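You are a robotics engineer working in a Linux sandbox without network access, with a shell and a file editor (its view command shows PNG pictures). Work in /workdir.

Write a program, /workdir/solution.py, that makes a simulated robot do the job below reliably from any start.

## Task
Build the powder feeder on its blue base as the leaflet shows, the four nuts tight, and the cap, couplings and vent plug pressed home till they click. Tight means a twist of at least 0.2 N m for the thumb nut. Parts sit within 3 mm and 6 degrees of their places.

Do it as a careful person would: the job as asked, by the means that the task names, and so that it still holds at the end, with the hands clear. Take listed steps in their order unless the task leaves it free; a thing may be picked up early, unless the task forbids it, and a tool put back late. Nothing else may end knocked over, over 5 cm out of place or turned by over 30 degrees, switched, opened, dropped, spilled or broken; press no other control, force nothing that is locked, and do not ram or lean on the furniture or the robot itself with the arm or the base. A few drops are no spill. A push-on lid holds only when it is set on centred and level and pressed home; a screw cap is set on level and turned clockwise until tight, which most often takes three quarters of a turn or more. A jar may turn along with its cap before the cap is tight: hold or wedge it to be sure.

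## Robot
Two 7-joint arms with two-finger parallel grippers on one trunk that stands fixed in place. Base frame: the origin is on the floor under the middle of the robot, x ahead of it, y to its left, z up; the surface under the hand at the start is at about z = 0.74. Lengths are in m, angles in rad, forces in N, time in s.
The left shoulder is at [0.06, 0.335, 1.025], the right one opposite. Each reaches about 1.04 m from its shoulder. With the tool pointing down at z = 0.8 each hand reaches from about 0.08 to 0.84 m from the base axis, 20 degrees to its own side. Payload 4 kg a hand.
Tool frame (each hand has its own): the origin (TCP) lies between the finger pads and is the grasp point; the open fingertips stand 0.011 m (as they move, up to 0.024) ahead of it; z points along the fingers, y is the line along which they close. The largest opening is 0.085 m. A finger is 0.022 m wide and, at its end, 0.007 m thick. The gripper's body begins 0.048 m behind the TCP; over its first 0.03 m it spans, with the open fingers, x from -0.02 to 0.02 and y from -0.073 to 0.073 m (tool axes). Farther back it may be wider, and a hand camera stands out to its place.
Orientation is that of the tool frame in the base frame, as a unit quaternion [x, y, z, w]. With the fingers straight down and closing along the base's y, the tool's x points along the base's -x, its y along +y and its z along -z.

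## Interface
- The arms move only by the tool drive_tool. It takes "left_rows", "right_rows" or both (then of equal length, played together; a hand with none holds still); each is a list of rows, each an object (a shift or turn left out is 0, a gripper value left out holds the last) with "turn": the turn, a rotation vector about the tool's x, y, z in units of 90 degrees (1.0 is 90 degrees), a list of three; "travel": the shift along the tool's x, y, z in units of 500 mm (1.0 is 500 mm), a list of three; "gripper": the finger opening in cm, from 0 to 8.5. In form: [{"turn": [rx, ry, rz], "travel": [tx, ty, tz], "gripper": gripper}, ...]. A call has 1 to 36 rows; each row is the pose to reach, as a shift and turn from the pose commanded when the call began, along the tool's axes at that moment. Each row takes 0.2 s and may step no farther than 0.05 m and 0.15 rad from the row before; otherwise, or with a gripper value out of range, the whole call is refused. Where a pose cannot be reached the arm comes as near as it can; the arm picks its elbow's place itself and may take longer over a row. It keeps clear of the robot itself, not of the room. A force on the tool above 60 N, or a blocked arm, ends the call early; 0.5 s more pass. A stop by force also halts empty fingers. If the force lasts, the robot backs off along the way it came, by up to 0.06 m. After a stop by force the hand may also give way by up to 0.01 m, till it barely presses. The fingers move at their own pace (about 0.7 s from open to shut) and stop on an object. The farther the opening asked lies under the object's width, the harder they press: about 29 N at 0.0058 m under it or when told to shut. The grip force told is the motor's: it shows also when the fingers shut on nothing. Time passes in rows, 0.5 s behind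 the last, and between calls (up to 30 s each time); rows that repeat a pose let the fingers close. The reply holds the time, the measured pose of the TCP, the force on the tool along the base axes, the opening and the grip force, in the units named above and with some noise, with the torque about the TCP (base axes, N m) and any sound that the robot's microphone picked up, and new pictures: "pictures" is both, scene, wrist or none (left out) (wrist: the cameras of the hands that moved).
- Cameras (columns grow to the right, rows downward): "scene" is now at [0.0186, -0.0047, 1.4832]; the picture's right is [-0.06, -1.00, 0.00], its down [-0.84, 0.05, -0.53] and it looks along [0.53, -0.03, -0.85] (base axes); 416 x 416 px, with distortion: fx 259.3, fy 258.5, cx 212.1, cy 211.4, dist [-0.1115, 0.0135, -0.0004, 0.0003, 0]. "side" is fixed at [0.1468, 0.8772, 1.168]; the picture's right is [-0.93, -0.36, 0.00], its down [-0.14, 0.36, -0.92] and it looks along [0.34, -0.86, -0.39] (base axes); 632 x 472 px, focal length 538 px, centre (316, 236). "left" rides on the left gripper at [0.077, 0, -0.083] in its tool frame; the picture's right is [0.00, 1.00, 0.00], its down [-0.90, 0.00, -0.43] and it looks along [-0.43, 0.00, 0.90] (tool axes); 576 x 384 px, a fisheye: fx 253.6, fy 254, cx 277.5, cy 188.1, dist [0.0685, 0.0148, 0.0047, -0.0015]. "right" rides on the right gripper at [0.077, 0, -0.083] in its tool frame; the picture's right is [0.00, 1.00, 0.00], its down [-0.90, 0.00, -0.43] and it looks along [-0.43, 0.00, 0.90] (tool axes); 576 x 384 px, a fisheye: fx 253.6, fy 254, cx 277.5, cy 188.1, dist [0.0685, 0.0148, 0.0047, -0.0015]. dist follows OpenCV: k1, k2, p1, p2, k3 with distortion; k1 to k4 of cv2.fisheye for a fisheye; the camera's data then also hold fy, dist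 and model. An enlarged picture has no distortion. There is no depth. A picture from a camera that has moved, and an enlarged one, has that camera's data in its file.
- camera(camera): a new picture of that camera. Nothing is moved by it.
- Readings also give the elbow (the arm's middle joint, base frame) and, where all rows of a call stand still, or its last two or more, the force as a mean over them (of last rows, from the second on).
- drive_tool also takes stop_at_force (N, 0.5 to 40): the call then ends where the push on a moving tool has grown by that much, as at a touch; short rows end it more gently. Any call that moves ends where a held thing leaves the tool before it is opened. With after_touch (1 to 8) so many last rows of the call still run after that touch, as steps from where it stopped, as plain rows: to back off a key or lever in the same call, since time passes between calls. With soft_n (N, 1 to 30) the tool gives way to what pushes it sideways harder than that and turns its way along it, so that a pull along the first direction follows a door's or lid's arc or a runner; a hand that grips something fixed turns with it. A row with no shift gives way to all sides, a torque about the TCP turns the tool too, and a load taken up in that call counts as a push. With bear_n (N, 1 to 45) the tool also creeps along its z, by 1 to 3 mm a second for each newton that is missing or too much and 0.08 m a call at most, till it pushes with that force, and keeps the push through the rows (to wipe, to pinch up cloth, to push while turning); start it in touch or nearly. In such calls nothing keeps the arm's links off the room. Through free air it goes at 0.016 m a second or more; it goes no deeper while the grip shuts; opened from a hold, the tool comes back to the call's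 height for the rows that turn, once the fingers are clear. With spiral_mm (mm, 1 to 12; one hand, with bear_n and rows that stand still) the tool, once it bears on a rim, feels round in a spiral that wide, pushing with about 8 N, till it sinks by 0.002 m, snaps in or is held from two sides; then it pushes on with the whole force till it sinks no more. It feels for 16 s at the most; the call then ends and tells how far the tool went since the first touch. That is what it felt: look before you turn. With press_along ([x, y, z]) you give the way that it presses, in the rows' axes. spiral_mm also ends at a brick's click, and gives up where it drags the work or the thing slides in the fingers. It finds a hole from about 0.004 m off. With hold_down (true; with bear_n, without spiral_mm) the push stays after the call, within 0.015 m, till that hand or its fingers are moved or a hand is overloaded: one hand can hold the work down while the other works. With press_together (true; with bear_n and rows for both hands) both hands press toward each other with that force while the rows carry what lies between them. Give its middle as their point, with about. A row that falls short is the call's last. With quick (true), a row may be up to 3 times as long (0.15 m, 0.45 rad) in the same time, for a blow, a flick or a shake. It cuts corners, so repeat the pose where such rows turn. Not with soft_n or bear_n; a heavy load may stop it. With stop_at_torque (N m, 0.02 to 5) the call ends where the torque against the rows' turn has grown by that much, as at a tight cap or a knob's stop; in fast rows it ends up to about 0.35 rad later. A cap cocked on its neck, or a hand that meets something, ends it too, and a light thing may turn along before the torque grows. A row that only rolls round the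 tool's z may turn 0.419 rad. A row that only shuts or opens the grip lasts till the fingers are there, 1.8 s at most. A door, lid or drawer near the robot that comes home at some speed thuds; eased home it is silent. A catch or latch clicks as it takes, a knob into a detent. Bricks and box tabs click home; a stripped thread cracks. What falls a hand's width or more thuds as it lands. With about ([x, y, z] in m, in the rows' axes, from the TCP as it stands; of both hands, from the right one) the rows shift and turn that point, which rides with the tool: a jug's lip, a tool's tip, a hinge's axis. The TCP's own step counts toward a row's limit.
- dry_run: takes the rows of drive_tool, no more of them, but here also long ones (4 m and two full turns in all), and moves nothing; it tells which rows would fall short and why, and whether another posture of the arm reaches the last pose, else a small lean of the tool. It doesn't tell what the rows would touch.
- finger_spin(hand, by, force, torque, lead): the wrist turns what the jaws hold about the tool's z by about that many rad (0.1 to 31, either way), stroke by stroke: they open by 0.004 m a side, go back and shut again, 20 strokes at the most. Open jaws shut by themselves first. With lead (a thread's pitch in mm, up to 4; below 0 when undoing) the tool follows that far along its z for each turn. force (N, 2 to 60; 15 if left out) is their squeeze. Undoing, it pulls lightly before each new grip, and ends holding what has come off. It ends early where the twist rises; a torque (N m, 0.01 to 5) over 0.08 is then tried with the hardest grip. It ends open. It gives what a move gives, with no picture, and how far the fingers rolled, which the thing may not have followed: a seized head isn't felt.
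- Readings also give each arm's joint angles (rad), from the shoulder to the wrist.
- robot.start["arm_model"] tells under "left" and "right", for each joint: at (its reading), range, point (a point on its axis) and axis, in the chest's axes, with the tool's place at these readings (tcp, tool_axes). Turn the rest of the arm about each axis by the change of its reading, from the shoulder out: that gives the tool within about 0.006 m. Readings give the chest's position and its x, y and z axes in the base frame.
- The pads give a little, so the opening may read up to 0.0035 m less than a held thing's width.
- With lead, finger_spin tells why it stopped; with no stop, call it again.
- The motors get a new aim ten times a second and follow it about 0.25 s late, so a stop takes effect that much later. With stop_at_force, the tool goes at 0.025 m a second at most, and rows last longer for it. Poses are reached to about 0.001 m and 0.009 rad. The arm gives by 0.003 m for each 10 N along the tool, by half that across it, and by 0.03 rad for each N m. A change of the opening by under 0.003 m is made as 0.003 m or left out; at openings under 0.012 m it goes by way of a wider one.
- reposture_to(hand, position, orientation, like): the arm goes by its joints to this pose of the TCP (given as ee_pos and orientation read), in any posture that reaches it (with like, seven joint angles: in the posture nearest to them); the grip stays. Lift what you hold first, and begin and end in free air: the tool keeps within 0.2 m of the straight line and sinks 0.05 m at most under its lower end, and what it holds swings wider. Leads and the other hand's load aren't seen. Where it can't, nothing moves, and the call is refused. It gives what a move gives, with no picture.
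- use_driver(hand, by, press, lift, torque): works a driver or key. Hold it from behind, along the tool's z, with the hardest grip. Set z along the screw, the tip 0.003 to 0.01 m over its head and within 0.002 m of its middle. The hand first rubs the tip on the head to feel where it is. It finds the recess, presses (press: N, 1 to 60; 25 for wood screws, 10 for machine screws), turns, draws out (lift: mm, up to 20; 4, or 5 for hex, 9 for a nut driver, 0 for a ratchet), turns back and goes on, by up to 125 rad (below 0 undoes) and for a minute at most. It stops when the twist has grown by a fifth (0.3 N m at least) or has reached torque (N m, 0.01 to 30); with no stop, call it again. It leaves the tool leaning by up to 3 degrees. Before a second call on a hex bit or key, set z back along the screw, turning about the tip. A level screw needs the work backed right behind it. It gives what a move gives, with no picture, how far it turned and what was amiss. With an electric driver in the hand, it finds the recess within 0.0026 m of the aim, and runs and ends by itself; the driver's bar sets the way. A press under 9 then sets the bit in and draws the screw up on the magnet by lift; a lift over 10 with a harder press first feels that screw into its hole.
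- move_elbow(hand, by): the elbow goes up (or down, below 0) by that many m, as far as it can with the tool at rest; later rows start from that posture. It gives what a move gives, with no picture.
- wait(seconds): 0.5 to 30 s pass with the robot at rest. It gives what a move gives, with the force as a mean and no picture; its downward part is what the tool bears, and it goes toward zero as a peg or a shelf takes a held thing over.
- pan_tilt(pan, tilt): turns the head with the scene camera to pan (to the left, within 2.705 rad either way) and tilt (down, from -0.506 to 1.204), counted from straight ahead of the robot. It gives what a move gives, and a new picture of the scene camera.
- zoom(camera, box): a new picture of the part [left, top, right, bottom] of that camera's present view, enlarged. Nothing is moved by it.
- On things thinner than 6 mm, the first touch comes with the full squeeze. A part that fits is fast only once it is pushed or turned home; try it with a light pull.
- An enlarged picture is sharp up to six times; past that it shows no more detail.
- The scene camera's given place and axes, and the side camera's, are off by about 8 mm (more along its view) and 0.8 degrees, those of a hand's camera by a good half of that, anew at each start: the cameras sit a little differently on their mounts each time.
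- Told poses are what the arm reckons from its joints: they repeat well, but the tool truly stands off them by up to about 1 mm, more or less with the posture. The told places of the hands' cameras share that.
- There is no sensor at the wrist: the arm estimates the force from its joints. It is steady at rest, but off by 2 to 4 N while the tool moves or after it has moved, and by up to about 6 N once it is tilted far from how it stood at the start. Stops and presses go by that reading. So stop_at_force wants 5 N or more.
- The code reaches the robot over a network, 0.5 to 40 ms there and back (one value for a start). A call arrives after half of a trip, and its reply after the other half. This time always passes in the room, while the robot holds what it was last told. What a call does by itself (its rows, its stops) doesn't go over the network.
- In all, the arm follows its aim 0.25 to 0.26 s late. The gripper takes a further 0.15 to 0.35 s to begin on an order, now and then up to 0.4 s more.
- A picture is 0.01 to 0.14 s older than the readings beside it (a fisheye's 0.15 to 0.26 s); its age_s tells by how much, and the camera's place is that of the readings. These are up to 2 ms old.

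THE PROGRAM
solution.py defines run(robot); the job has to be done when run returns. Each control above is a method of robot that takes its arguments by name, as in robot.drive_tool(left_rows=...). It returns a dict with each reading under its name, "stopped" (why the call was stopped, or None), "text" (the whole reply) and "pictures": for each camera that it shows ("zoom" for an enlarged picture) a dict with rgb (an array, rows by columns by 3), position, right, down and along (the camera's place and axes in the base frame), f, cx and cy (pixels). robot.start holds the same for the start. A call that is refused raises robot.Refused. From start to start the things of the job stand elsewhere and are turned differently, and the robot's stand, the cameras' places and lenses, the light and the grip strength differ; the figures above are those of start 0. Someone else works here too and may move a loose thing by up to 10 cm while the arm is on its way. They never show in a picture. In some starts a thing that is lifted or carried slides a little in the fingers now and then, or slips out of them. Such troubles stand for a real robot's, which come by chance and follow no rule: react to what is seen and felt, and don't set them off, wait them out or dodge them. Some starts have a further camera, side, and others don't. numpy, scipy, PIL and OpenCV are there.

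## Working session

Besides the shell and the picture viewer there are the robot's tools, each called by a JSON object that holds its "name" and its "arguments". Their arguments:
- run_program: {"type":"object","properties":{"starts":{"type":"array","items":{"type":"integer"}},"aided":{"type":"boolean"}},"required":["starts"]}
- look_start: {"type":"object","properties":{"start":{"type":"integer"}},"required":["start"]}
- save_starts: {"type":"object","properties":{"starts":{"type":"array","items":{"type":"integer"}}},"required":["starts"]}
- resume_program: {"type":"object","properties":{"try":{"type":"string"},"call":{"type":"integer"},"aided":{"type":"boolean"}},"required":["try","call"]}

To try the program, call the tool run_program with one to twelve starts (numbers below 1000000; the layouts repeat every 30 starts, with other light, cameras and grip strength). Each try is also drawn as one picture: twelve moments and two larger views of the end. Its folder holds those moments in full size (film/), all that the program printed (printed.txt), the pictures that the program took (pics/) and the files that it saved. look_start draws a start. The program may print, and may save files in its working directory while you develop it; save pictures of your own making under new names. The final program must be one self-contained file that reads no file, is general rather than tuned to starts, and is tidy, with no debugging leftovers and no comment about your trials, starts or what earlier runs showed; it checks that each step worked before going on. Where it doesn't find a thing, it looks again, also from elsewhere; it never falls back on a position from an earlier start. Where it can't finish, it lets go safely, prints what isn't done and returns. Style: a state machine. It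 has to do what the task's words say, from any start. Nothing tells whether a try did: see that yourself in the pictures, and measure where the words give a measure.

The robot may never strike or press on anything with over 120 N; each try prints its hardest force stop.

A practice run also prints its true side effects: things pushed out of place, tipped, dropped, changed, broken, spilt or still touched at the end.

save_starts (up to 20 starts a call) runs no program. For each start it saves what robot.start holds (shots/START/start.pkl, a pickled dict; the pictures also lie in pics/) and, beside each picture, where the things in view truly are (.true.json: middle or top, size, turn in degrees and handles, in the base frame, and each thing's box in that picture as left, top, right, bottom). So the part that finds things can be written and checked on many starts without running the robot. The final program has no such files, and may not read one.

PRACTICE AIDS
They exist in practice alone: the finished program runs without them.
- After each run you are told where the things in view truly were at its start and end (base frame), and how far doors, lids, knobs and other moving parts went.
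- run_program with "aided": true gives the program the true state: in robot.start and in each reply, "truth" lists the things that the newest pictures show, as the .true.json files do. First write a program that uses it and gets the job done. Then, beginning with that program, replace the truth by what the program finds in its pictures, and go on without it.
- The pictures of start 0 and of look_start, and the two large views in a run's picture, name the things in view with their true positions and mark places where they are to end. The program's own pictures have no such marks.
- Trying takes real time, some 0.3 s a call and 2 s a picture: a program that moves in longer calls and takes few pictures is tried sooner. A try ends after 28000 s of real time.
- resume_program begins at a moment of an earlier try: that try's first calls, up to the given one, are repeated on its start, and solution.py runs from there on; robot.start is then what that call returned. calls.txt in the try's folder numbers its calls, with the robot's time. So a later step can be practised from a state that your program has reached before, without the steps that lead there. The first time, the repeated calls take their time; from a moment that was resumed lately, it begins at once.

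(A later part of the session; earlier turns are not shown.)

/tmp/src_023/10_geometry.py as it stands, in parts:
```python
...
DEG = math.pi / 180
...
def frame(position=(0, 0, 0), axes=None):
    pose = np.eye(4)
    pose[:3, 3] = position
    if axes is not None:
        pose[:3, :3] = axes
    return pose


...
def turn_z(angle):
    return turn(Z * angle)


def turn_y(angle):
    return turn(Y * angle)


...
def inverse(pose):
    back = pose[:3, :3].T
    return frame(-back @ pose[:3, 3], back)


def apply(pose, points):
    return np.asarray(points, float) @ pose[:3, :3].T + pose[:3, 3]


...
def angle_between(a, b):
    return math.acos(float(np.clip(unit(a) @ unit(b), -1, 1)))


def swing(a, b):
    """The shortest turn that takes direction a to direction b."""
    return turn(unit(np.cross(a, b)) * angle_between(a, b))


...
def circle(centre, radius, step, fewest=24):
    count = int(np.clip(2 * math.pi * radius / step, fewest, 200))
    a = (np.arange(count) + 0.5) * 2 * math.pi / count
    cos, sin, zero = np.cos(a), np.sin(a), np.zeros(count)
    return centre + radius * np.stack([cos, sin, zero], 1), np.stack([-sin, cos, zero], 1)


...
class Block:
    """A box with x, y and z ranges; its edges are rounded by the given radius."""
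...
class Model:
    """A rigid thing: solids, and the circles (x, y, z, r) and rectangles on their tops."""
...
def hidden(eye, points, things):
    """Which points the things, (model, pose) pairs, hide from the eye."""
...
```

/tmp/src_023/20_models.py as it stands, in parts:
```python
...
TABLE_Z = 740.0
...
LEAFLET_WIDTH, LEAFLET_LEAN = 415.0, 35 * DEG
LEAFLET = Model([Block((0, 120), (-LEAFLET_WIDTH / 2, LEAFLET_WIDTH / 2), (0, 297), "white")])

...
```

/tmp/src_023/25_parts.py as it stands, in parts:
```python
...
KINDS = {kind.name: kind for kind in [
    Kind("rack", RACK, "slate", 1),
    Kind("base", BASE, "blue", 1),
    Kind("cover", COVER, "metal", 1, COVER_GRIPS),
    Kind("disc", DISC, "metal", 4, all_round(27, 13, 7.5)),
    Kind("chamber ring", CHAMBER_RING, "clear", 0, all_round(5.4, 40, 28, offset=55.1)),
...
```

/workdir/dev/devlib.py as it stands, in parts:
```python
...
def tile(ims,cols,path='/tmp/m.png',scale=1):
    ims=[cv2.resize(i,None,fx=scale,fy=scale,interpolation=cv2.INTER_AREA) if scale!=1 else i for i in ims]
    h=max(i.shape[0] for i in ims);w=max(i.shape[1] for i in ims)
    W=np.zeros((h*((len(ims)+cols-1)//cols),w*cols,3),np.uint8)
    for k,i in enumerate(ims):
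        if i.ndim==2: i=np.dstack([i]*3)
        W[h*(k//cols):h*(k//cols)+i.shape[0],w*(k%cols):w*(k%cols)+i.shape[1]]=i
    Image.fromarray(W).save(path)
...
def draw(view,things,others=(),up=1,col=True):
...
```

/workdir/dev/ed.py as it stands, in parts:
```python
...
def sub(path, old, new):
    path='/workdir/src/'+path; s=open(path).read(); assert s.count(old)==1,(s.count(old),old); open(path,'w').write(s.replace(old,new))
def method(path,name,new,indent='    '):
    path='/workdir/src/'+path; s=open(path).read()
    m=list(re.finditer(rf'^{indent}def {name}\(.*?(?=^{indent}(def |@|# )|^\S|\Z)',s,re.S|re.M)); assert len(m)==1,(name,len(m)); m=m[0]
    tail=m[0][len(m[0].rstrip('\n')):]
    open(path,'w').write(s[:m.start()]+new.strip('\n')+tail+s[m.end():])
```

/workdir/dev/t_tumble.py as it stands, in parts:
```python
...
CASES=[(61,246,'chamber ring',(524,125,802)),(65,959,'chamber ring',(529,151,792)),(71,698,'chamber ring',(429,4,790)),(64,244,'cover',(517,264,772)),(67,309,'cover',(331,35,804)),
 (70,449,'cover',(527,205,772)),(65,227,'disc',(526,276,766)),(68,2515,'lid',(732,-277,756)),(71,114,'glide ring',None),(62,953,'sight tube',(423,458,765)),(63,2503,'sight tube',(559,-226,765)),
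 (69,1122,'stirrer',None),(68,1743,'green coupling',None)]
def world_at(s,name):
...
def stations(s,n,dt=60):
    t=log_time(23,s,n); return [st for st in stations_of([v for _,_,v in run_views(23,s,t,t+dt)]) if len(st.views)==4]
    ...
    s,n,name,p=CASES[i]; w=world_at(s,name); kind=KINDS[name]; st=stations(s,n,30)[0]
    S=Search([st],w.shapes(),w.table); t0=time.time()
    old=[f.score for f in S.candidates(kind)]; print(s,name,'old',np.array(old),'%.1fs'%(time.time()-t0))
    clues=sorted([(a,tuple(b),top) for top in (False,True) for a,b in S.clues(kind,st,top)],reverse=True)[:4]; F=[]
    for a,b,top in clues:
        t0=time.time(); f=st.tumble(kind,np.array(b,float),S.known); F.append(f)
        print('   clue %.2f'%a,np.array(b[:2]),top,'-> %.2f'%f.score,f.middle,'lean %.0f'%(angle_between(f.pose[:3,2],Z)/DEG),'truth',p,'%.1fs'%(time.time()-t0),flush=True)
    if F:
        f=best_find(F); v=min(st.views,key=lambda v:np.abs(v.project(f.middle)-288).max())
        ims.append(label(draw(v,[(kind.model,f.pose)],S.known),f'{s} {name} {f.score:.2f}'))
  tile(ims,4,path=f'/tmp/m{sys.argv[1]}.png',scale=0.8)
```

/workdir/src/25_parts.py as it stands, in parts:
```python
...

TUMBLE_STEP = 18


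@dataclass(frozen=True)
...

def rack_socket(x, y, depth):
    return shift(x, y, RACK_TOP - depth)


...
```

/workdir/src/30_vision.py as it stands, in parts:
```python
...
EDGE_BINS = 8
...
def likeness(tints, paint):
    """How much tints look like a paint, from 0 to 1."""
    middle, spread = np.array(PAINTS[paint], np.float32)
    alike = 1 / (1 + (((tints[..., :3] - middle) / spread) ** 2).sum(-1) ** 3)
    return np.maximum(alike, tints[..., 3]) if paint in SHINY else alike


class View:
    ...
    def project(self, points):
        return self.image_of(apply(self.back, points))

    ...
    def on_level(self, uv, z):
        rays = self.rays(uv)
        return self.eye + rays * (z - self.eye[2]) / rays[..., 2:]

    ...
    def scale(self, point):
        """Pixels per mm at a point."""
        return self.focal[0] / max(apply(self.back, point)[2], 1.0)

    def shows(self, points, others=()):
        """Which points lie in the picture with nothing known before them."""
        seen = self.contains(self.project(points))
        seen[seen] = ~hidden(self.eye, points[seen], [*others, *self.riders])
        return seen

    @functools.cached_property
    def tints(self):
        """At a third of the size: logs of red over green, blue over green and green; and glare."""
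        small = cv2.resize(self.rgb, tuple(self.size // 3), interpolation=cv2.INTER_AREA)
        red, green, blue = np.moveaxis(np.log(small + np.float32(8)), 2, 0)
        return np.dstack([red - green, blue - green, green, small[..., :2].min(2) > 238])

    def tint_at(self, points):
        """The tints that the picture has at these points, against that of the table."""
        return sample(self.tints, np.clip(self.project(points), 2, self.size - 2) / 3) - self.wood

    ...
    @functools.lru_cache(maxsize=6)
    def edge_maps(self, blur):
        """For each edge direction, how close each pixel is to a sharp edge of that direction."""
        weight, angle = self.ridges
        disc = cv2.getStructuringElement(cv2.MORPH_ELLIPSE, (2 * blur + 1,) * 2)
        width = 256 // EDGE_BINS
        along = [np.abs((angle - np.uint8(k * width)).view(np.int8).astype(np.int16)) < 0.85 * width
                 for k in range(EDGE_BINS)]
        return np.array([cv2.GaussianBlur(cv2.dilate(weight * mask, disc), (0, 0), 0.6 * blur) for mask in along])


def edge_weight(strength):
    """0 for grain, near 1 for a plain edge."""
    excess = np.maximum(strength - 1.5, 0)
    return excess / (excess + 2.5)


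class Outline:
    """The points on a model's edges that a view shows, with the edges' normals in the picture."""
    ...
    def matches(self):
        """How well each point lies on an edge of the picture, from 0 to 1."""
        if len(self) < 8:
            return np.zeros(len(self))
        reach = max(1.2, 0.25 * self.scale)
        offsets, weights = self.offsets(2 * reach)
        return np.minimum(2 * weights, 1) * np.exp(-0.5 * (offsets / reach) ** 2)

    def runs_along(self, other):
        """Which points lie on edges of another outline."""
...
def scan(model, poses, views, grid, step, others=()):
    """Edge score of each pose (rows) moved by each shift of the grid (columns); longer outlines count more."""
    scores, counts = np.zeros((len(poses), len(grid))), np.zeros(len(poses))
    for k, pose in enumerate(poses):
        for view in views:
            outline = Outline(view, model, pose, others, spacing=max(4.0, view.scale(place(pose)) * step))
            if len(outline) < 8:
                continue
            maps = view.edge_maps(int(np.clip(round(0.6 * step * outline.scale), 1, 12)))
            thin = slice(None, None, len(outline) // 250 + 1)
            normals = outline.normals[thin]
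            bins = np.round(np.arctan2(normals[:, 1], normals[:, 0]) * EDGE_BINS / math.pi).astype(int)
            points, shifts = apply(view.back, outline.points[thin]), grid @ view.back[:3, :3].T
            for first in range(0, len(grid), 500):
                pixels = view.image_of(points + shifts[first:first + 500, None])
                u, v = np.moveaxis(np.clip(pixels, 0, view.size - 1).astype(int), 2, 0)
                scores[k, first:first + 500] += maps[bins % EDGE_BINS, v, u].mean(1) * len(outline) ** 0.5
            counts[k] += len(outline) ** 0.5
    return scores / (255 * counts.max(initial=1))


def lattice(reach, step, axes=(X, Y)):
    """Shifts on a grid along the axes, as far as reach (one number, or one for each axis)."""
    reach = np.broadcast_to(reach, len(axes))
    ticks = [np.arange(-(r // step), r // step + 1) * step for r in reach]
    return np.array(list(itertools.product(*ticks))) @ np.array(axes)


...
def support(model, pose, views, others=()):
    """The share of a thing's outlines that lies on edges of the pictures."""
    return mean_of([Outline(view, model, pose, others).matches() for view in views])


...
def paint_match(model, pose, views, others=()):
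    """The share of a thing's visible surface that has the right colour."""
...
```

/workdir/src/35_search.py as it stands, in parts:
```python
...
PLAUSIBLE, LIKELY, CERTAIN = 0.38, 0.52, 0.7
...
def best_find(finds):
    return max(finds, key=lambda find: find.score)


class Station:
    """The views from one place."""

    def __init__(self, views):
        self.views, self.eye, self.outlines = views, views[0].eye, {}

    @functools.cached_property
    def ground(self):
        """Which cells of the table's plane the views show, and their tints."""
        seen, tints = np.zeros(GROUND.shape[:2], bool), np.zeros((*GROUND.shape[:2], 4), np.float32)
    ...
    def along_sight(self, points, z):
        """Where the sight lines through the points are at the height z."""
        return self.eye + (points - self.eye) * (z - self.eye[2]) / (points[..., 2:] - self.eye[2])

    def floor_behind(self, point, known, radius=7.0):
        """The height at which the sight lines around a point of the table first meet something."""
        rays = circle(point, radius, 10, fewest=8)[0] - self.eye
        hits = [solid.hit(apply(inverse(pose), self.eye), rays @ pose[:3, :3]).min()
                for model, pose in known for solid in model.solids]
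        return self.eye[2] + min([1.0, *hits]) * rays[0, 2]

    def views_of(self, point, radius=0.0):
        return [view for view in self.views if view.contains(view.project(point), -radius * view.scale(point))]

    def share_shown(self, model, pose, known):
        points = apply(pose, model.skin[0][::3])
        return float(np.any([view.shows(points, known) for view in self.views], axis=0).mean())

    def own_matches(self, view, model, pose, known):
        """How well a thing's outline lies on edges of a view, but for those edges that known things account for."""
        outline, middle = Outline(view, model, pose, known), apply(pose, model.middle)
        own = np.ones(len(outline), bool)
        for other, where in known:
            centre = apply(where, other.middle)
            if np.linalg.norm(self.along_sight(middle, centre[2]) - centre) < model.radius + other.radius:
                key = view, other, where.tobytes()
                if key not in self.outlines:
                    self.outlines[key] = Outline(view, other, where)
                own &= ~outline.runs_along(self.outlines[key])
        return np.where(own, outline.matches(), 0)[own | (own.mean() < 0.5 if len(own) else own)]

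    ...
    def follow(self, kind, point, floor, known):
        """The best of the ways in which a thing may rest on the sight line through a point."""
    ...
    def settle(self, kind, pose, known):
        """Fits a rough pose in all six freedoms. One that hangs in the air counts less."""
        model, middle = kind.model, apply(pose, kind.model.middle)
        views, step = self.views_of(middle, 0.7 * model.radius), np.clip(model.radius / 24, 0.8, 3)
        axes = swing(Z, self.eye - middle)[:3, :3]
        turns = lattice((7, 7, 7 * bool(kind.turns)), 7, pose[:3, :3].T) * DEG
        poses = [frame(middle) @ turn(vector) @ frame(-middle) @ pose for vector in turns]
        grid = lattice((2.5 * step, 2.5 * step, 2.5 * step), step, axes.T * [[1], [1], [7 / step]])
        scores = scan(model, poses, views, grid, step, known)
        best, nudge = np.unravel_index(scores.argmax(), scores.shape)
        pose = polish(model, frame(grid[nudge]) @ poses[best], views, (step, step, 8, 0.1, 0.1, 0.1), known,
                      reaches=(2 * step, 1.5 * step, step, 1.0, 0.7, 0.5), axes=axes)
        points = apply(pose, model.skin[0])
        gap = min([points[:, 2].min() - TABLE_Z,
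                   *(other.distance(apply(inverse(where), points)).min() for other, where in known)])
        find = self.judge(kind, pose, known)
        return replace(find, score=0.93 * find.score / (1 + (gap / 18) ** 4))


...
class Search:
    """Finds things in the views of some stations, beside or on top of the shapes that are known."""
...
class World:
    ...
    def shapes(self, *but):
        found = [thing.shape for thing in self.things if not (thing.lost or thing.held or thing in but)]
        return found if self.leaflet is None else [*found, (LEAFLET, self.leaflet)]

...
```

```bash
cd /workdir; kill -- -$(cat /tmp/bash_jobs.1000/d56ebb8162e5/pid); cat > /tmp/e2.py <<'E'
exec(open('/workdir/dev/ed.py').read())
s=open('/workdir/src/25_parts.py').read()
a=s.index('''
    @functools.cached_property
    def tumbles'''); b=s.index('''

def rack_socket''')
s=s[:a]+s[b:]
s=s.replace('''
TUMBLE_STEP = 18
''','')
open('/workdir/src/25_parts.py','w').write(s)
method('30_vision.py','edge_maps','''
    def edge_maps(self, blur):
        return edge_maps(*self.ridges, blur)
''')
sub('30_vision.py','''def edge_weight(strength):''','''def edge_maps(weight, angle, blur):
    """For each edge direction, how close each pixel is to a sharp edge of that direction."""
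    disc = cv2.getStructuringElement(cv2.MORPH_ELLIPSE, (2 * blur + 1,) * 2)
    width = 256 // EDGE_BINS
    along = [np.abs((angle - np.uint8(k * width)).view(np.int8).astype(np.int16)) < 0.85 * width
             for k in range(EDGE_BINS)]
    return np.array([cv2.GaussianBlur(cv2.dilate(weight * mask, disc), (0, 0), 0.6 * blur) for mask in along])


def edge_bins(along):
    """Which edge map serves for edges that run in these directions."""
    return np.round(np.arctan2(-along[..., 0], along[..., 1]) * EDGE_BINS / math.pi).astype(int) % EDGE_BINS


def edge_weight(strength):''')
sub('30_vision.py','''            normals = outline.normals[thin]
            bins = np.round(np.arctan2(normals[:, 1], normals[:, 0]) * EDGE_BINS / math.pi).astype(int)
''','''            bins = edge_bins(outline.along[thin])
''')
sub('30_vision.py','maps[bins % EDGE_BINS, v, u]','maps[bins, v, u]')
sub('35_search.py','''class Station:
''','''class Sketches:
    """How a kind of thing looks from above in all its turns about its middle: points on its edges and its skin."""

    STEP, EDGE_POINTS, SKIN_POINTS = 18, 64, 16

    def __init__(self, kind):
        model, eye, rows = kind.model, 400 * Z, []
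        for lean in np.arange(0, 181, self.STEP) * DEG:
            spins = round(360 / self.STEP * math.sin(lean) / kind.turns) if kind.turns else 1
            for spin in np.linspace(0, 2 * math.pi / max(kind.turns, 1), max(spins, 1), endpoint=False):
                pose = turn_y(lean) @ turn_z(spin) @ frame(-model.middle)
                points, along, _ = model.edges(apply(inverse(pose), eye), model.radius / 20)
                edges, skin = (np.flatnonzero(~hidden(eye, apply(pose, local), [(model, pose)]))
                               for local in (points, model.skin[0]))
                length = len(edges)
                edges, skin = (seen[np.linspace(0, len(seen) - 1, count).astype(int)]
                               for seen, count in ((edges, self.EDGE_POINTS), (skin, self.SKIN_POINTS)))
                for roll in np.arange(0, 360, self.STEP) * DEG:
                    rolled = turn_z(roll) @ pose
                    rows.append((rolled, apply(rolled, points[edges]), apply(rolled, (points + along)[edges]),
                                 apply(rolled, model.skin[0][skin]), length))
        self.poses, self.edges, self.beyond, self.skin, self.lengths = map(np.array, zip(*rows))


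sketches_of = functools.lru_cache(maxsize=3)(Sketches)


class Station:
''')
method('35_search.py','own_matches','''
    def outline(self, view, model, pose):
        """The outline of a known thing."""
        key = view, model, pose.tobytes()
        if key not in self.outlines:
            self.outlines[key] = Outline(view, model, pose)
        return self.outlines[key]

    def own_matches(self, view, model, pose, known):
        """How well a thing's outline lies on edges of a view. Those of known things count for nothing."""
        outline, middle = Outline(view, model, pose, known), apply(pose, model.middle)
        own = np.ones(len(outline), bool)
        for other, where in known:
            centre = apply(where, other.middle)
            if np.linalg.norm(self.along_sight(middle, centre[2]) - centre) < model.radius + other.radius:
                own &= ~outline.runs_along(self.outline(view, other, where))
        return outline.matches()[own] if 2 * own.sum() > len(own) else outline.matches() * own
''')
method('35_search.py','tumble','''
    def unexplained(self, view, kind, known, cell):
        """Maps, in cells of so many pixels, of the edges that no known thing accounts for and of a kind's paint."""
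        weight, angle = view.ridges
        weight = weight.copy()
        for shape in known:
            outline = self.outline(view, *shape)
            for u, v in outline.uv.astype(int).tolist():
                cv2.circle(weight, (u, v), round(2 + outline.scale), 0, -1)
        paint = cv2.resize(255 * likeness(view.tints - view.wood, kind.paint), tuple(view.size)).astype(np.uint8)
        return np.array([*edge_maps(weight, angle, max(round(0.7 * cell), 1)), paint])[:, cell // 2::cell, cell // 2::cell]

    def glimpses(self, view, kind, known, extent):
        """Scores and rough poses, at any lean and height, of the best matches in each ninth of a view."""
        model, sketches = kind.model, sketches_of(kind)
        cell = max(round(np.clip(model.radius / 10, 1.5, 7) * view.scale(view.on_level(view.size / 2, TABLE_Z))), 2)
        half = math.ceil(view.size[0] / 6 / cell)
        maps = np.pad(self.unexplained(view, kind, known, cell), [(0, 0), *[(2 * half, 2 * half)] * 2])
        windows = np.lib.stride_tricks.sliding_window_view(maps, (2 * half + 1,) * 2, axis=(1, 2))

        def mean(layers, pixels):
            u, v = np.clip(pixels // cell + half, 0, np.array(windows.shape[2:0:-1]) - 1).astype(int).T
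            return sum((windows[index] for index in zip(layers.T, v, u)), np.uint16(0)) / np.float32(255 * len(u))

        for centre in view.size * (lattice(1, 1)[:, :2] + 1.5) / 3:
            point = view.on_level(centre, TABLE_Z)
            if np.any(np.abs(np.clip(point[:2], *extent) - point[:2]) > 50):
                continue
            top = self.floor_behind(point, known, 40) + 0.5 * model.radius
            for z in np.arange(TABLE_Z + 0.5 * model.radius, top + 20, 0.1 * (self.eye[2] - TABLE_Z)):
                facing = frame(self.along_sight(point, z)) @ swing(Z, self.eye - point)
                rows = np.flatnonzero((facing @ sketches.poses)[:, 2, 2] > (-2 if 180 in kind.leans or kind.tippy else -0.2))
                edges, beyond, skin = (view.project(apply(facing, points[rows]))
                                       for points in (sketches.edges, sketches.beyond, sketches.skin))
                scores = (mean(edge_bins(beyond - edges), edges) * sketches.lengths[rows, None, None] ** 0.3
                          * (0.3 + mean(np.full(skin.shape[:2], EDGE_BINS), skin))).reshape(len(rows), -1)
                for k in np.argsort(-scores.max(1))[:2]:
                    pixel = centre + cell * (np.array(divmod(scores[k].argmax(), 2 * half + 1))[::-1] - half)
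                    middle = view.on_level(pixel, z)
                    if np.all(np.clip(middle[:2], *extent) == middle[:2]):
                        yield scores[k].max(), frame(middle) @ swing(Z, self.eye - middle) @ sketches.poses[rows[k]]

    def tumble(self, kind, known, extent):
        """Finds of a kind at any lean and height; as it usually rests, if that fits no worse."""
        glimpses = sorted((glimpse for view in self.views for glimpse in self.glimpses(view, kind, known, extent)),
                          key=lambda glimpse: -glimpse[0])
        finds = []
        for _, pose in glimpses:
            middle = apply(pose, kind.model.middle)
            near = [find for find in finds if np.linalg.norm(self.along_sight(middle, find.middle[2]) - find.middle)
                    < 0.5 * kind.model.radius]
            if len(finds) < 14 and len(near) < 5 and all(find.score < CERTAIN for find in near):
                finds.append(self.settle(kind, pose, known))
        if not finds or best_find(finds).score < PLAUSIBLE:
            return []
        find = best_find(finds)
        floor = apply(find.pose, kind.model.corners)[:, 2].min()
        return [best_find([find, self.follow(kind, find.middle, floor if floor > TABLE_Z + 6 else TABLE_Z, known)])]
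''')
sub('35_search.py',"grid = lattice((2.5 * step, 2.5 * step, 2.5 * step), step, axes.T * [[1], [1], [7 / step]])","grid = lattice(3.5, 1, axes.T * [[step], [step], [0.02 * np.linalg.norm(self.eye - middle)]])")
E
python /tmp/e2.py; python - <<'E'
s=open('/workdir/dev/t_tumble.py').read()
a=s.index("    S=Search"); b=s.index("    if F:")
s=s[:a]+'''    S=Search([st],w.shapes(),w.table); t0=time.time()
    _settle=st.settle; L=[]
    def settle(*a):
        t1=time.time(); f=_settle(*a); L.append((f,time.time()-t1)); return f
    st.settle=settle
    F=st.tumble(kind,S.known,w.extent); print(s,name,'%.1fs (settle %.1f)'%(time.time()-t0,sum(t for _,t in L)),np.array([f.score for f,_ in L]))
    for f in F: print('   -> %.2f'%f.score,f.middle,'lean %.0f'%(angle_between(f.pose[:3,2],Z)/DEG),'truth',p,flush=True)
    F=F or [f for f,_ in L]
'''+s[b:]
open('/workdir/dev/t_tumble.py','w').write(s)
E
(timeout 280 python dev/t_tumble.py 0 1 2 6 7 8 9 10 > /tmp/o1 2>&1 &  timeout 280 python dev/t_tumble.py 3 4 5 11 12 > /tmp/o2 2>&1; wait); cat /tmp/o1 /tmp/o2
```

```text
61 chamber ring 6.8s (settle 5.7) [0.01 0.   0.06 0.06 0.02 0.08 0.   0.01 0.   0.01 0.01 0.   0.02 0.  ]
65 chamber ring 9.0s (settle 6.6) [0.66 0.67 0.35 0.66 0.38 0.01 0.01 0.11 0.11 0.08 0.   0.   0.   0.09]
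   -> 0.67 [529.16 150.86 792.98] lean 11 truth (529, 151, 792)
71 chamber ring 8.8s (settle 6.3) [0.76 0.05 0.08 0.01 0.09 0.14 0.11 0.13 0.01 0.01 0.07 0.24 0.15 0.01]
   -> 0.76 [429.13   3.31 789.69] lean 27 truth (429, 4, 790)
65 disc 8.5s (settle 6.9) [0.8  0.01 0.   0.01 0.   0.01 0.68 0.31 0.01 0.27 0.27 0.3  0.28 0.01]
   -> 0.80 [526.17 275.94 765.58] lean 22 truth (526, 276, 766)
68 lid 4.4s (settle 2.4) [0.49 0.51 0.5  0.67 0.42 0.   0.26 0.   0.18 0.19 0.   0.09 0.17 0.13]
   -> 0.67 [ 730.02 -274.31  761.69] lean 29 truth (732, -277, 756)
71 glide ring 3.5s (settle 2.0) [0.68 0.68 0.73 0.68 0.68 0.   0.34 0.62 0.   0.   0.47 0.52 0.   0.  ]
   -> 0.73 [680.59   4.17 778.48] lean 98 truth None
62 sight tube 4.2s (settle 2.8) [0.42 0.42 0.01 0.01 0.01 0.08 0.02 0.02 0.01 0.01 0.01 0.1  0.09 0.01]
   -> 0.42 [422.46 458.91 759.79] lean 90 truth (423, 458, 765)
63 sight tube 4.4s (settle 2.6) [0.02 0.41 0.06 0.02 0.01 0.02 0.01 0.03 0.01 0.02 0.01 0.01 0.   0.02]
   -> 0.41 [ 560.06 -227.05  760.14] lean 90 truth (559, -226, 765)
64 cover 17.3s (settle 10.5) [0.   0.01 0.   0.   0.   0.   0.8  0.01 0.   0.   0.   0.19 0.01 0.03]
   -> 0.80 [516.72 263.4  772.44] lean 14 truth (517, 264, 772)
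67 cover 15.1s (settle 11.5) [0.01 0.   0.01 0.   0.   0.01 0.21 0.01 0.   0.21 0.   0.   0.   0.  ]
70 cover 16.2s (settle 10.1) [0.63 0.01 0.   0.   0.   0.35 0.17 0.36 0.01 0.   0.08 0.   0.63 0.  ]
   -> 0.63 [527.05 206.11 771.34] lean 11 truth (527, 205, 772)
69 stirrer 3.6s (settle 2.0) [0.   0.   0.   0.   0.   0.   0.   0.   0.   0.   0.   0.   0.   0.09]
68 green coupling 3.4s (settle 1.1) [0.07 0.   0.   0.   0.05 0.   0.07 0.   0.   0.   0.   0.1  0.   0.  ]
```

```bash
cd /workdir; cat > /tmp/v3.py <<'E'
__name__='x'; exec(open('/workdir/dev/t_tumble.py').read())
ims=[]
for i in map(int,sys.argv[1:]):
    s,n,name,p=CASES[i]; w=world_at(s,name); kind=KINDS[name]; st=stations(s,n,30)[0]; known=w.shapes()
    G=sorted(((a,b,v) for v in st.views for a,b in st.glimpses(v,kind,known,w.extent)),key=lambda g:-g[0])
    print(s,[(round(float(a),2),*apply(b,kind.model.middle).round().astype(int).tolist(),round(angle_between(b[:3,2],Z)/DEG)) for a,b,v in G[:10]])
    if p: print('  true',[(k,round(float(a),2),round(angle_between(b[:3,2],Z)/DEG)) for k,(a,b,v) in enumerate(G) if np.linalg.norm(st.along_sight(apply(b,kind.model.middle),p[2])-p)<0.4*kind.model.radius][:5])
    for v in st.views:
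        m=st.unexplained(v,kind,known,2)[:8].max(0); im=v.rgb.copy(); m=cv2.resize(m,(576,576))/255
        im=(im*(1-m[...,None])+m[...,None]*np.array([255,0,0])).astype(np.uint8)
        for a,b,vv in G[:6]:
            for u in Outline(v,kind.model,b).uv.astype(int): im[u[1]-1:u[1]+1,u[0]-1:u[0]+1]=(0,255,255)
        ims.append(im)
tile(ims,4,scale=0.8)
E
python /tmp/v3.py 0 4 8
```

```text
Traceback (most recent call last):
  File "/tmp/v3.py", line 1, in <module>
    __name__='x'; exec(open('/workdir/dev/t_tumble.py').read())
                  ~~~~^^^^^^^^^^^^^^^^^^^^^^^^^^^^^^^^^^^^^^^^^
  File "<string>", line 1, in <module>
  File "<string>", line 4, in <module>
  File "/workdir/src/35_search.py", line 29, in <module>
    @dataclass(eq=False)
     ~~~~~~~~~^^^^^^^^^^
AttributeError: 'NoneType' object has no attribute '__dict__'. Did you mean: '__dir__'?
```

View /tmp/m.png

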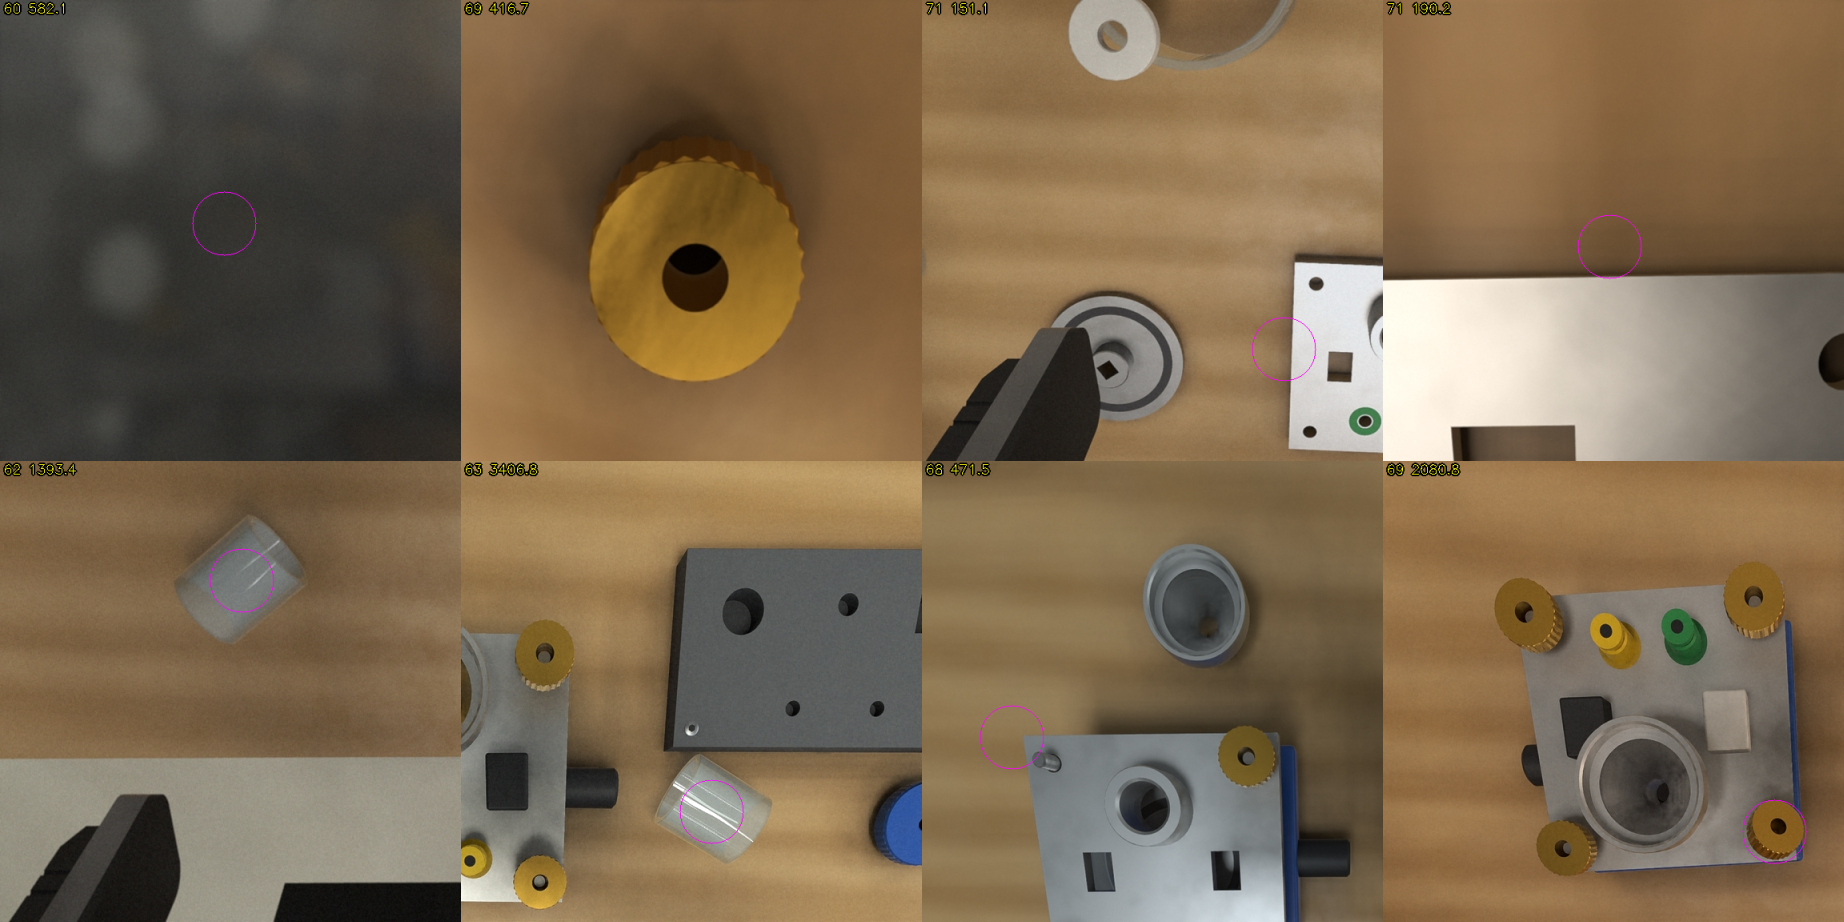

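```bash
cd /workdir; sed -i "1s/.*/exec(open('\/workdir\/dev\/t_tumble.py').read().split('if __name__')[0])/" /tmp/v3.py; python /tmp/v3.py 0 4 8
```

```text
61 [(1.63, 393, 35, 772, 70), (1.54, 392, -31, 772, 70), (1.47, 504, 33, 772, 94), (1.4, 504, 33, 772, 86), (1.35, 393, 64, 772, 70), (1.34, 393, 12, 772, 95), (1.31, 386, 3, 772, 90), (1.29, 392, -54, 772, 70), (1.29, 494, 113, 772, 90), (1.28, 532, 142, 772, 18)]
  true [(9, 1.28, 18), (10, 1.24, 30), (14, 1.17, 19), (15, 1.13, 19), (31, 0.94, 72)]
67 [(4.86, 379, 52, 789, 80), (4.8, 346, 6, 789, 80), (4.79, 358, 11, 789, 81), (4.74, 372, 33, 789, 81), (4.67, 358, 22, 789, 80), (4.64, 372, 41, 789, 81), (4.64, 259, -142, 789, 70), (4.6, 372, 27, 789, 96), (4.53, 367, 17, 829, 81), (4.5, 259, -86, 789, 70)]
  true [(1, 4.8, 80), (2, 4.79, 81), (4, 4.67, 80), (8, 4.53, 81), (10, 4.5, 80)]
71 [(4.85, 504, 229, 792, 17), (4.81, 503, 227, 792, 12), (4.55, 673, 10, 792, 98), (4.45, 690, -3, 751, 82), (4.33, 695, -5, 751, 98), (4.24, 502, 228, 792, 17), (4.16, 676, 8, 792, 82), (4.14, 504, 227, 792, 17), (3.73, 655, 22, 833, 98), (3.26, 655, 22, 833, 82)]
```

View /tmp/m.png

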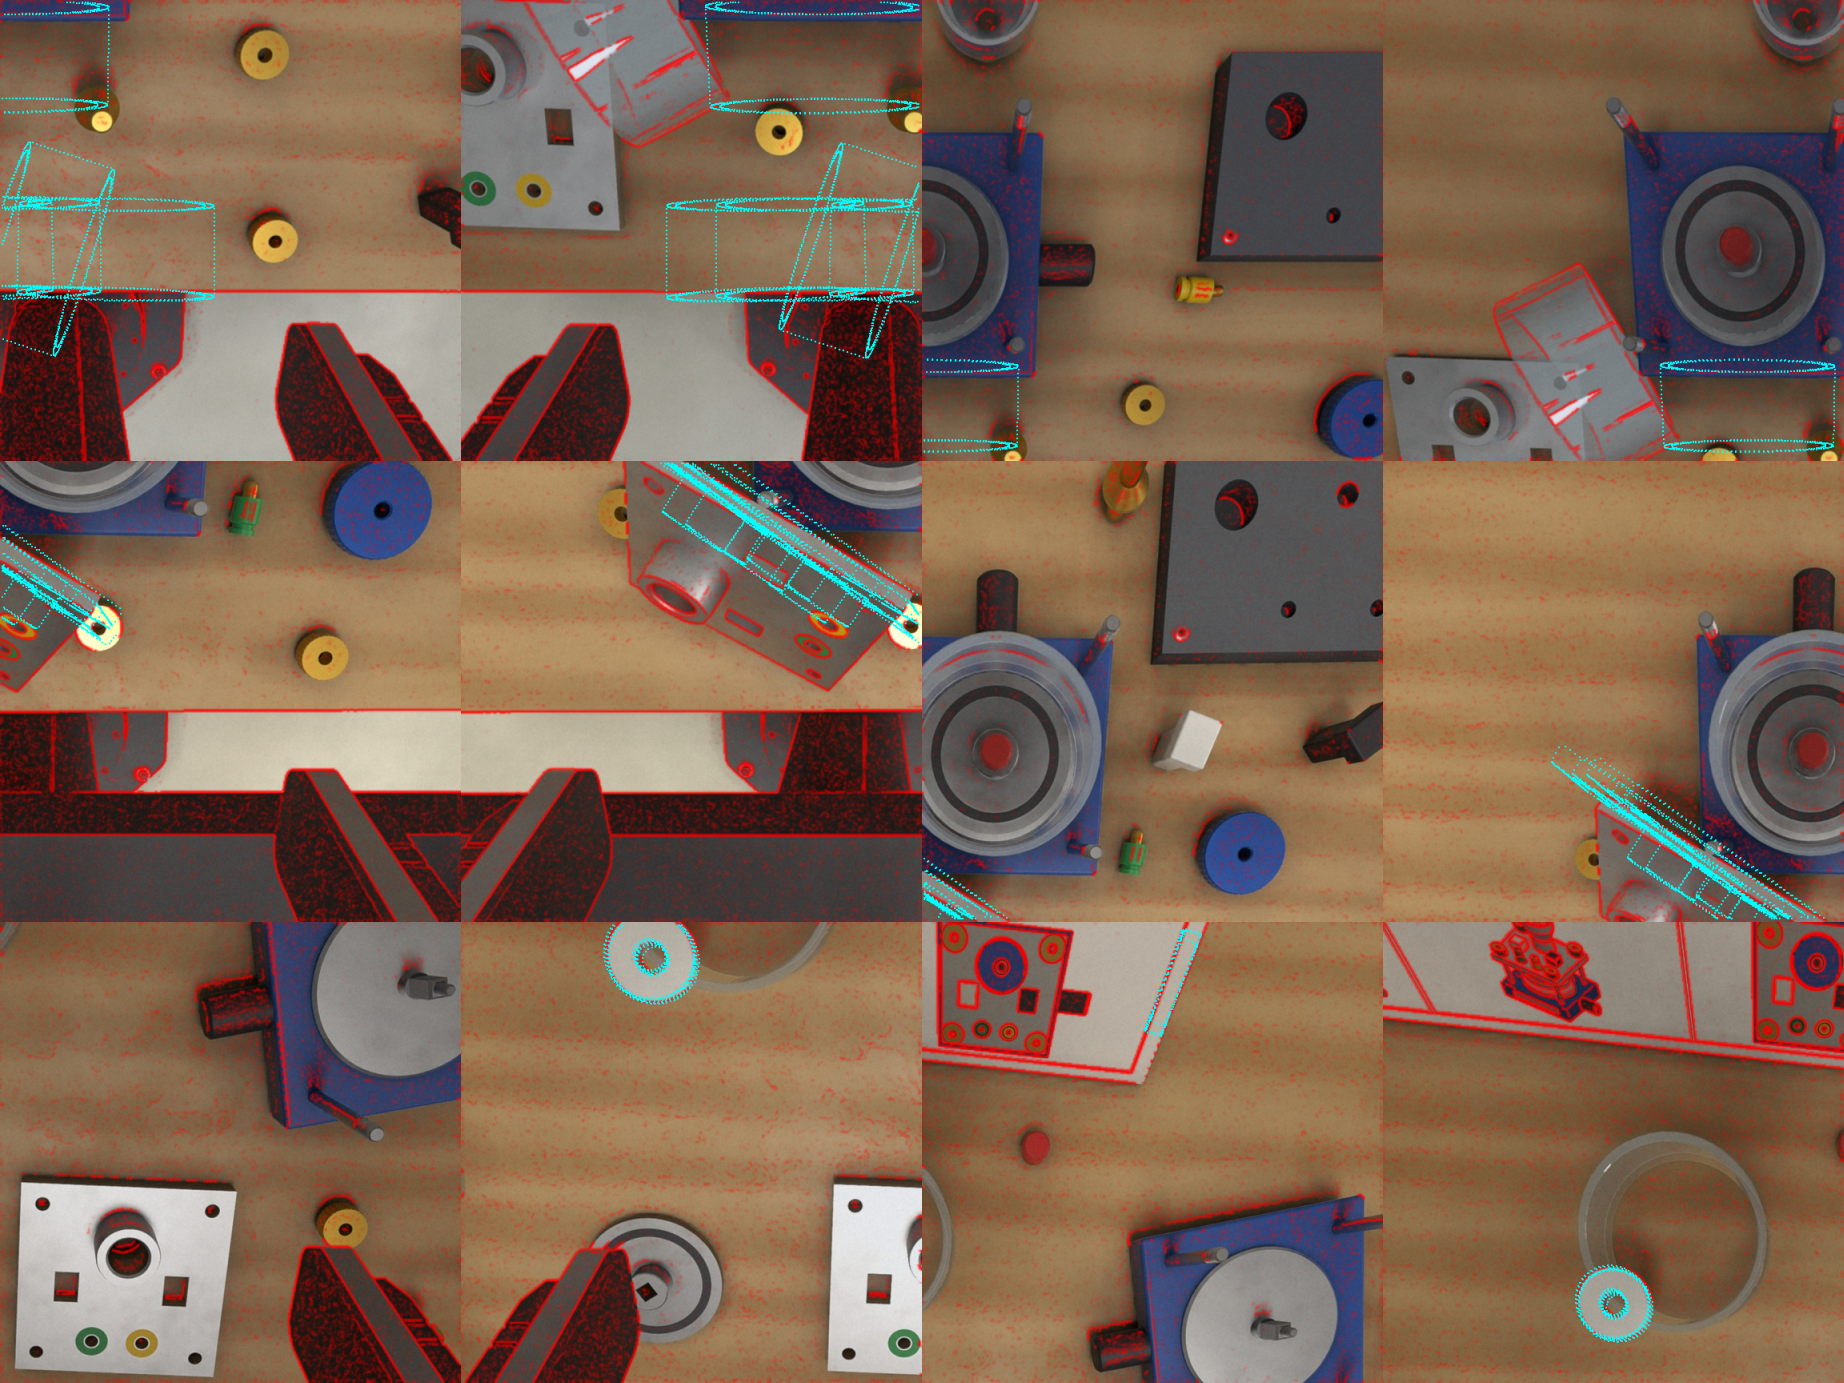

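```bash
cd /workdir; cat > /tmp/e3.py <<'E'
exec(open('/workdir/dev/ed.py').read())
sub('20_models.py','LEAFLET = Model([Block((0, 120), (-LEAFLET_WIDTH / 2, LEAFLET_WIDTH / 2), (0, 297), "white")])',
 'LEAFLET = Model([Block((-3, 120), (-LEAFLET_WIDTH / 2 - 10, LEAFLET_WIDTH / 2 + 10), (-3, 307), "white")])')
sub('35_search.py','''                length = len(edges)
''','''                cells = np.column_stack([apply(pose, points[edges])[:, :2] // (model.radius / 10),
                                         edge_bins(along[edges] @ pose[:2, :3].T)])
                edges = edges[np.sort(np.unique(cells, axis=0, return_index=True)[1])]
                length = len(edges)
''')
method('35_search.py','unexplained','''
    def unexplained(self, view, kind, known, extent, cell):
        """Maps, in cells of so many pixels, of a kind's paint and of the edges that nothing known accounts for."""
        pixels = np.dstack(np.meshgrid(*[np.arange(2, size, 4) for size in view.size]))
        points = view.on_level(pixels.reshape(-1, 2), TABLE_Z)
        open_table = (view.shows(points, [shape for shape in known if shape[0] is LEAFLET])
                      & np.all((points[:, :2] > extent[0]) & (points[:, :2] < extent[1]), axis=1))
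        mask = cv2.erode(open_table.reshape(pixels.shape[:2]).astype(np.uint8), np.ones((7, 7), np.uint8))
        weight, angle = view.ridges
        weight = weight * (weight > 50) * cv2.resize(mask, tuple(view.size))
        for shape in known:
            outline = self.outline(view, *shape)
            for u, v in outline.uv.astype(int).tolist():
                cv2.circle(weight, (u, v), round(2 + outline.scale), 0, -1)
        paint = cv2.resize(255 * likeness(view.tints - view.wood, kind.paint), tuple(view.size)).astype(np.uint8)
        maps = np.array([*edge_maps(weight, angle, max(round(0.7 * cell), 1)), paint])
        return maps[:, cell // 2::cell, cell // 2::cell]
''')
sub('35_search.py','self.unexplained(view, kind, known, cell)','self.unexplained(view, kind, known, extent, cell)')
sub('35_search.py','None, None] ** 0.3','None, None] ** 0.5')
E
python /tmp/e3.py; sed -i 's/known,2)/known,w.extent,2)/' /tmp/v3.py
cat >> dev/t_tumble.py <<'E'
E
python - <<'E'
s=open('/workdir/dev/t_tumble.py').read()
s=s.replace("'truth',p,flush=True)","'truth',p,'sup %.2f paint %.2f shown %.2f'%(support(kind.model,f.pose,V:=st.views_of(f.middle,kind.model.radius),S.known),paint_match(kind.model,f.pose,V,S.known),st.share_shown(kind.model,f.pose,S.known)),flush=True)")
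open('/workdir/dev/t_tumble.py','w').write(s)
E
(timeout 280 python dev/t_tumble.py 0 1 2 6 7 8 9 10 > /tmp/o1 2>&1 &  timeout 280 python dev/t_tumble.py 3 4 5 11 12 > /tmp/o2 2>&1; wait); cat /tmp/o1 /tmp/o2
```

```text
61 chamber ring 7.1s (settle 6.0) [0.   0.01 0.06 0.03 0.05 0.05 0.   0.04 0.09 0.06 0.   0.   0.08 0.  ]
65 chamber ring 9.4s (settle 6.9) [0.66 0.67 0.35 0.33 0.38 0.16 0.14 0.   0.15 0.03 0.13 0.03 0.04 0.18]
   -> 0.67 [529.16 150.86 792.98] lean 11 truth (529, 151, 792) sup 0.78 paint 0.55 shown 0.96
71 chamber ring 9.8s (settle 7.5) [0.76 0.09 0.09 0.   0.   0.   0.   0.14 0.08 0.   0.2  0.   0.11 0.07]
   -> 0.76 [429.14   3.31 789.69] lean 27 truth (429, 4, 790) sup 0.81 paint 0.65 shown 1.00
65 disc 12.2s (settle 10.8) [0.8  0.2  0.01 0.17 0.21 0.01 0.01 0.15 0.16 0.13 0.01 0.12 0.03 0.1 ]
   -> 0.80 [526.17 275.94 765.58] lean 22 truth (526, 276, 766) sup 0.87 paint 0.95 shown 0.73
68 lid 4.3s (settle 2.4) [0.5  0.51 0.5  0.67 0.64 0.   0.12 0.13 0.13 0.2  0.16 0.2  0.12 0.02]
   -> 0.67 [ 730.02 -274.31  761.69] lean 29 truth (732, -277, 756) sup 0.72 paint 0.70 shown 1.00
71 glide ring 4.0s (settle 2.1) [0.54 0.68 0.68 0.68 0.51 0.   0.   0.15 0.15 0.25 0.01 0.21 0.16 0.  ]
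   -> 0.69 [503.51 226.18 794.81] lean 0 truth None sup 0.69 paint 0.94 shown 1.00
62 sight tube 3.6s (settle 2.3) [0.42 0.42 0.02 0.08 0.06 0.1  0.01 0.06 0.   0.02 0.   0.01 0.01 0.  ]
   -> 0.42 [422.46 458.91 759.79] lean 90 truth (423, 458, 765) sup 0.59 paint 0.44 shown 1.00
63 sight tube 4.3s (settle 2.7) [0.02 0.41 0.05 0.02 0.01 0.14 0.   0.12 0.1  0.06 0.01 0.06 0.03 0.03]
   -> 0.41 [ 560.06 -227.05  760.14] lean 90 truth (559, -226, 765) sup 0.57 paint 0.44 shown 1.00
64 cover 23.2s (settle 16.7) [0.8  0.08 0.12 0.23 0.   0.14 0.   0.04 0.   0.06 0.06 0.15 0.   0.13]
   -> 0.80 [516.72 263.4  772.44] lean 14 truth (517, 264, 772) sup 0.86 paint 0.79 shown 1.00
67 cover 22.1s (settle 16.5) [0.77 0.   0.2  0.   0.15 0.   0.   0.12 0.05 0.   0.01 0.04 0.03 0.03]
   -> 0.77 [331.21  35.52 803.65] lean 52 truth (331, 35, 804) sup 0.83 paint 0.75 shown 1.00
70 cover 19.2s (settle 14.0) [0.63 0.38 0.63 0.07 0.28 0.1  0.19 0.   0.   0.01 0.   0.07 0.01 0.01]
   -> 0.63 [527.03 206.12 771.29] lean 11 truth (527, 205, 772) sup 0.67 paint 0.76 shown 1.00
69 stirrer 3.3s (settle 1.9) [0.   0.   0.   0.   0.   0.   0.   0.   0.   0.   0.   0.   0.17 0.  ]
68 green coupling 3.4s (settle 1.1) [0.   0.   0.07 0.07 0.08 0.07 0.01 0.1  0.   0.08 0.   0.   0.   0.  ]
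```

```bash
cd /workdir; cat > /tmp/v4.py <<'E'
exec(open('/workdir/dev/t_tumble.py').read().split('if __name__')[0])
ims=[]
for i in (0,9,10):
    s,n,name,p=CASES[i]; w=world_at(s,name); kind=KINDS[name]; st=stations(s,n,30)[0]; known=w.shapes(); p=np.array(p,float)
    P=[frame(p)@turn_z(y*DEG)@turn_y(l*DEG)@frame(-kind.model.middle) for y in range(0,360,10) for l in (70,80,90)]
    V=st.views_of(p,kind.model.radius); sc=scan(kind.model,P,V,lattice(4,2),2,known); f=st.settle(kind,P[sc.max(1).argmax()],known)
    print(s,f.score,f.middle,angle_between(f.pose[:3,2],Z)/DEG,support(kind.model,f.pose,V,known),paint_match(kind.model,f.pose,V,known))
    v=min(st.views,key=lambda v:np.abs(v.project(f.middle)-288).max())
    pts=apply(f.pose,kind.model.skin[0]); pts=pts[v.shows(pts)]; print(np.percentile(v.tint_at(pts),[10,30,50,70,90],axis=0).T)
    ims.append(draw(v,[(kind.model,f.pose)],known,up=2)[...]); 
    G=sorted(((a,b,v) for v in st.views for a,b in st.glimpses(v,kind,known,w.extent)),key=lambda g:-g[0])
    print(s,[(round(float(a),2),*apply(b,kind.model.middle).round().astype(int).tolist(),round(angle_between(b[:3,2],Z)/DEG)) for a,b,v in G[:10]])
tile(ims,3,scale=0.55)
E
python /tmp/v4.py
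```

```text
61 0.35389213165602124 [523.43 125.71 798.78] 78.85679761410051 0.6516144225436987 0.29604955873465655
[[-0.26 -0.25 -0.24 -0.2  -0.11]
 [ 0.16  0.28  0.32  0.33  0.34]
 [-0.09  0.01  0.12  0.2   0.24]
 [ 0.    0.    0.    0.    0.  ]]
61 [(2.74, 538, 129, 772, 35), (2.63, 532, 142, 772, 18), (2.42, 483, 98, 772, 75), (2.32, 472, 88, 772, 59), (2.24, 464, 55, 812, 48), (2.23, 464, 55, 812, 48), (2.23, 451, 78, 772, 22), (2.2, 526, 122, 812, 16), (2.12, 537, 110, 812, 94), (2.09, 483, 97, 812, 75)]
62 0.42531429424548184 [422.59 458.91 760.07] 89.97854068357094 0.5936738466091142 0.4418977799917826
[[-0.25 -0.24 -0.2  -0.16 -0.08]
 [ 0.13  0.23  0.28  0.32  0.33]
 [-0.09  0.02  0.1   0.17  0.23]
 [ 0.    0.    0.    0.    0.  ]]
62 [(4.86, 421, 460, 759, 89), (4.36, 421, 460, 759, 91), (2.2, 431, 452, 759, 15), (2.15, 431, 452, 759, 15), (2.07, 390, 505, 759, 48), (1.94, 403, 464, 759, 29), (1.78, 447, 437, 759, 26), (1.61, 440, 422, 759, 64), (1.6, 411, 423, 759, 67), (1.54, 600, 148, 759, 46)]
63 0.4080816057832534 [ 560.05 -227.05  760.14] 89.86790636693863 0.5732860860960806 0.43802997744729694
[[-0.24 -0.23 -0.2  -0.16 -0.09]
 [ 0.15  0.26  0.3   0.33  0.35]
 [-0.07  0.04  0.11  0.21  0.29]
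 [ 0.    0.    0.    0.    0.  ]]
63 [(4.56, 559, -229, 759, 58), (4.12, 559, -229, 759, 93), (1.82, 589, -241, 759, 91), (1.77, 586, -230, 759, 16), (1.71, 549, -238, 759, 20), (1.67, 585, -229, 799, 91), (1.66, 541, -283, 759, 47), (1.64, 549, -238, 759, 20), (1.62, 530, -277, 759, 51), (1.62, 585, -223, 799, 23)]
```

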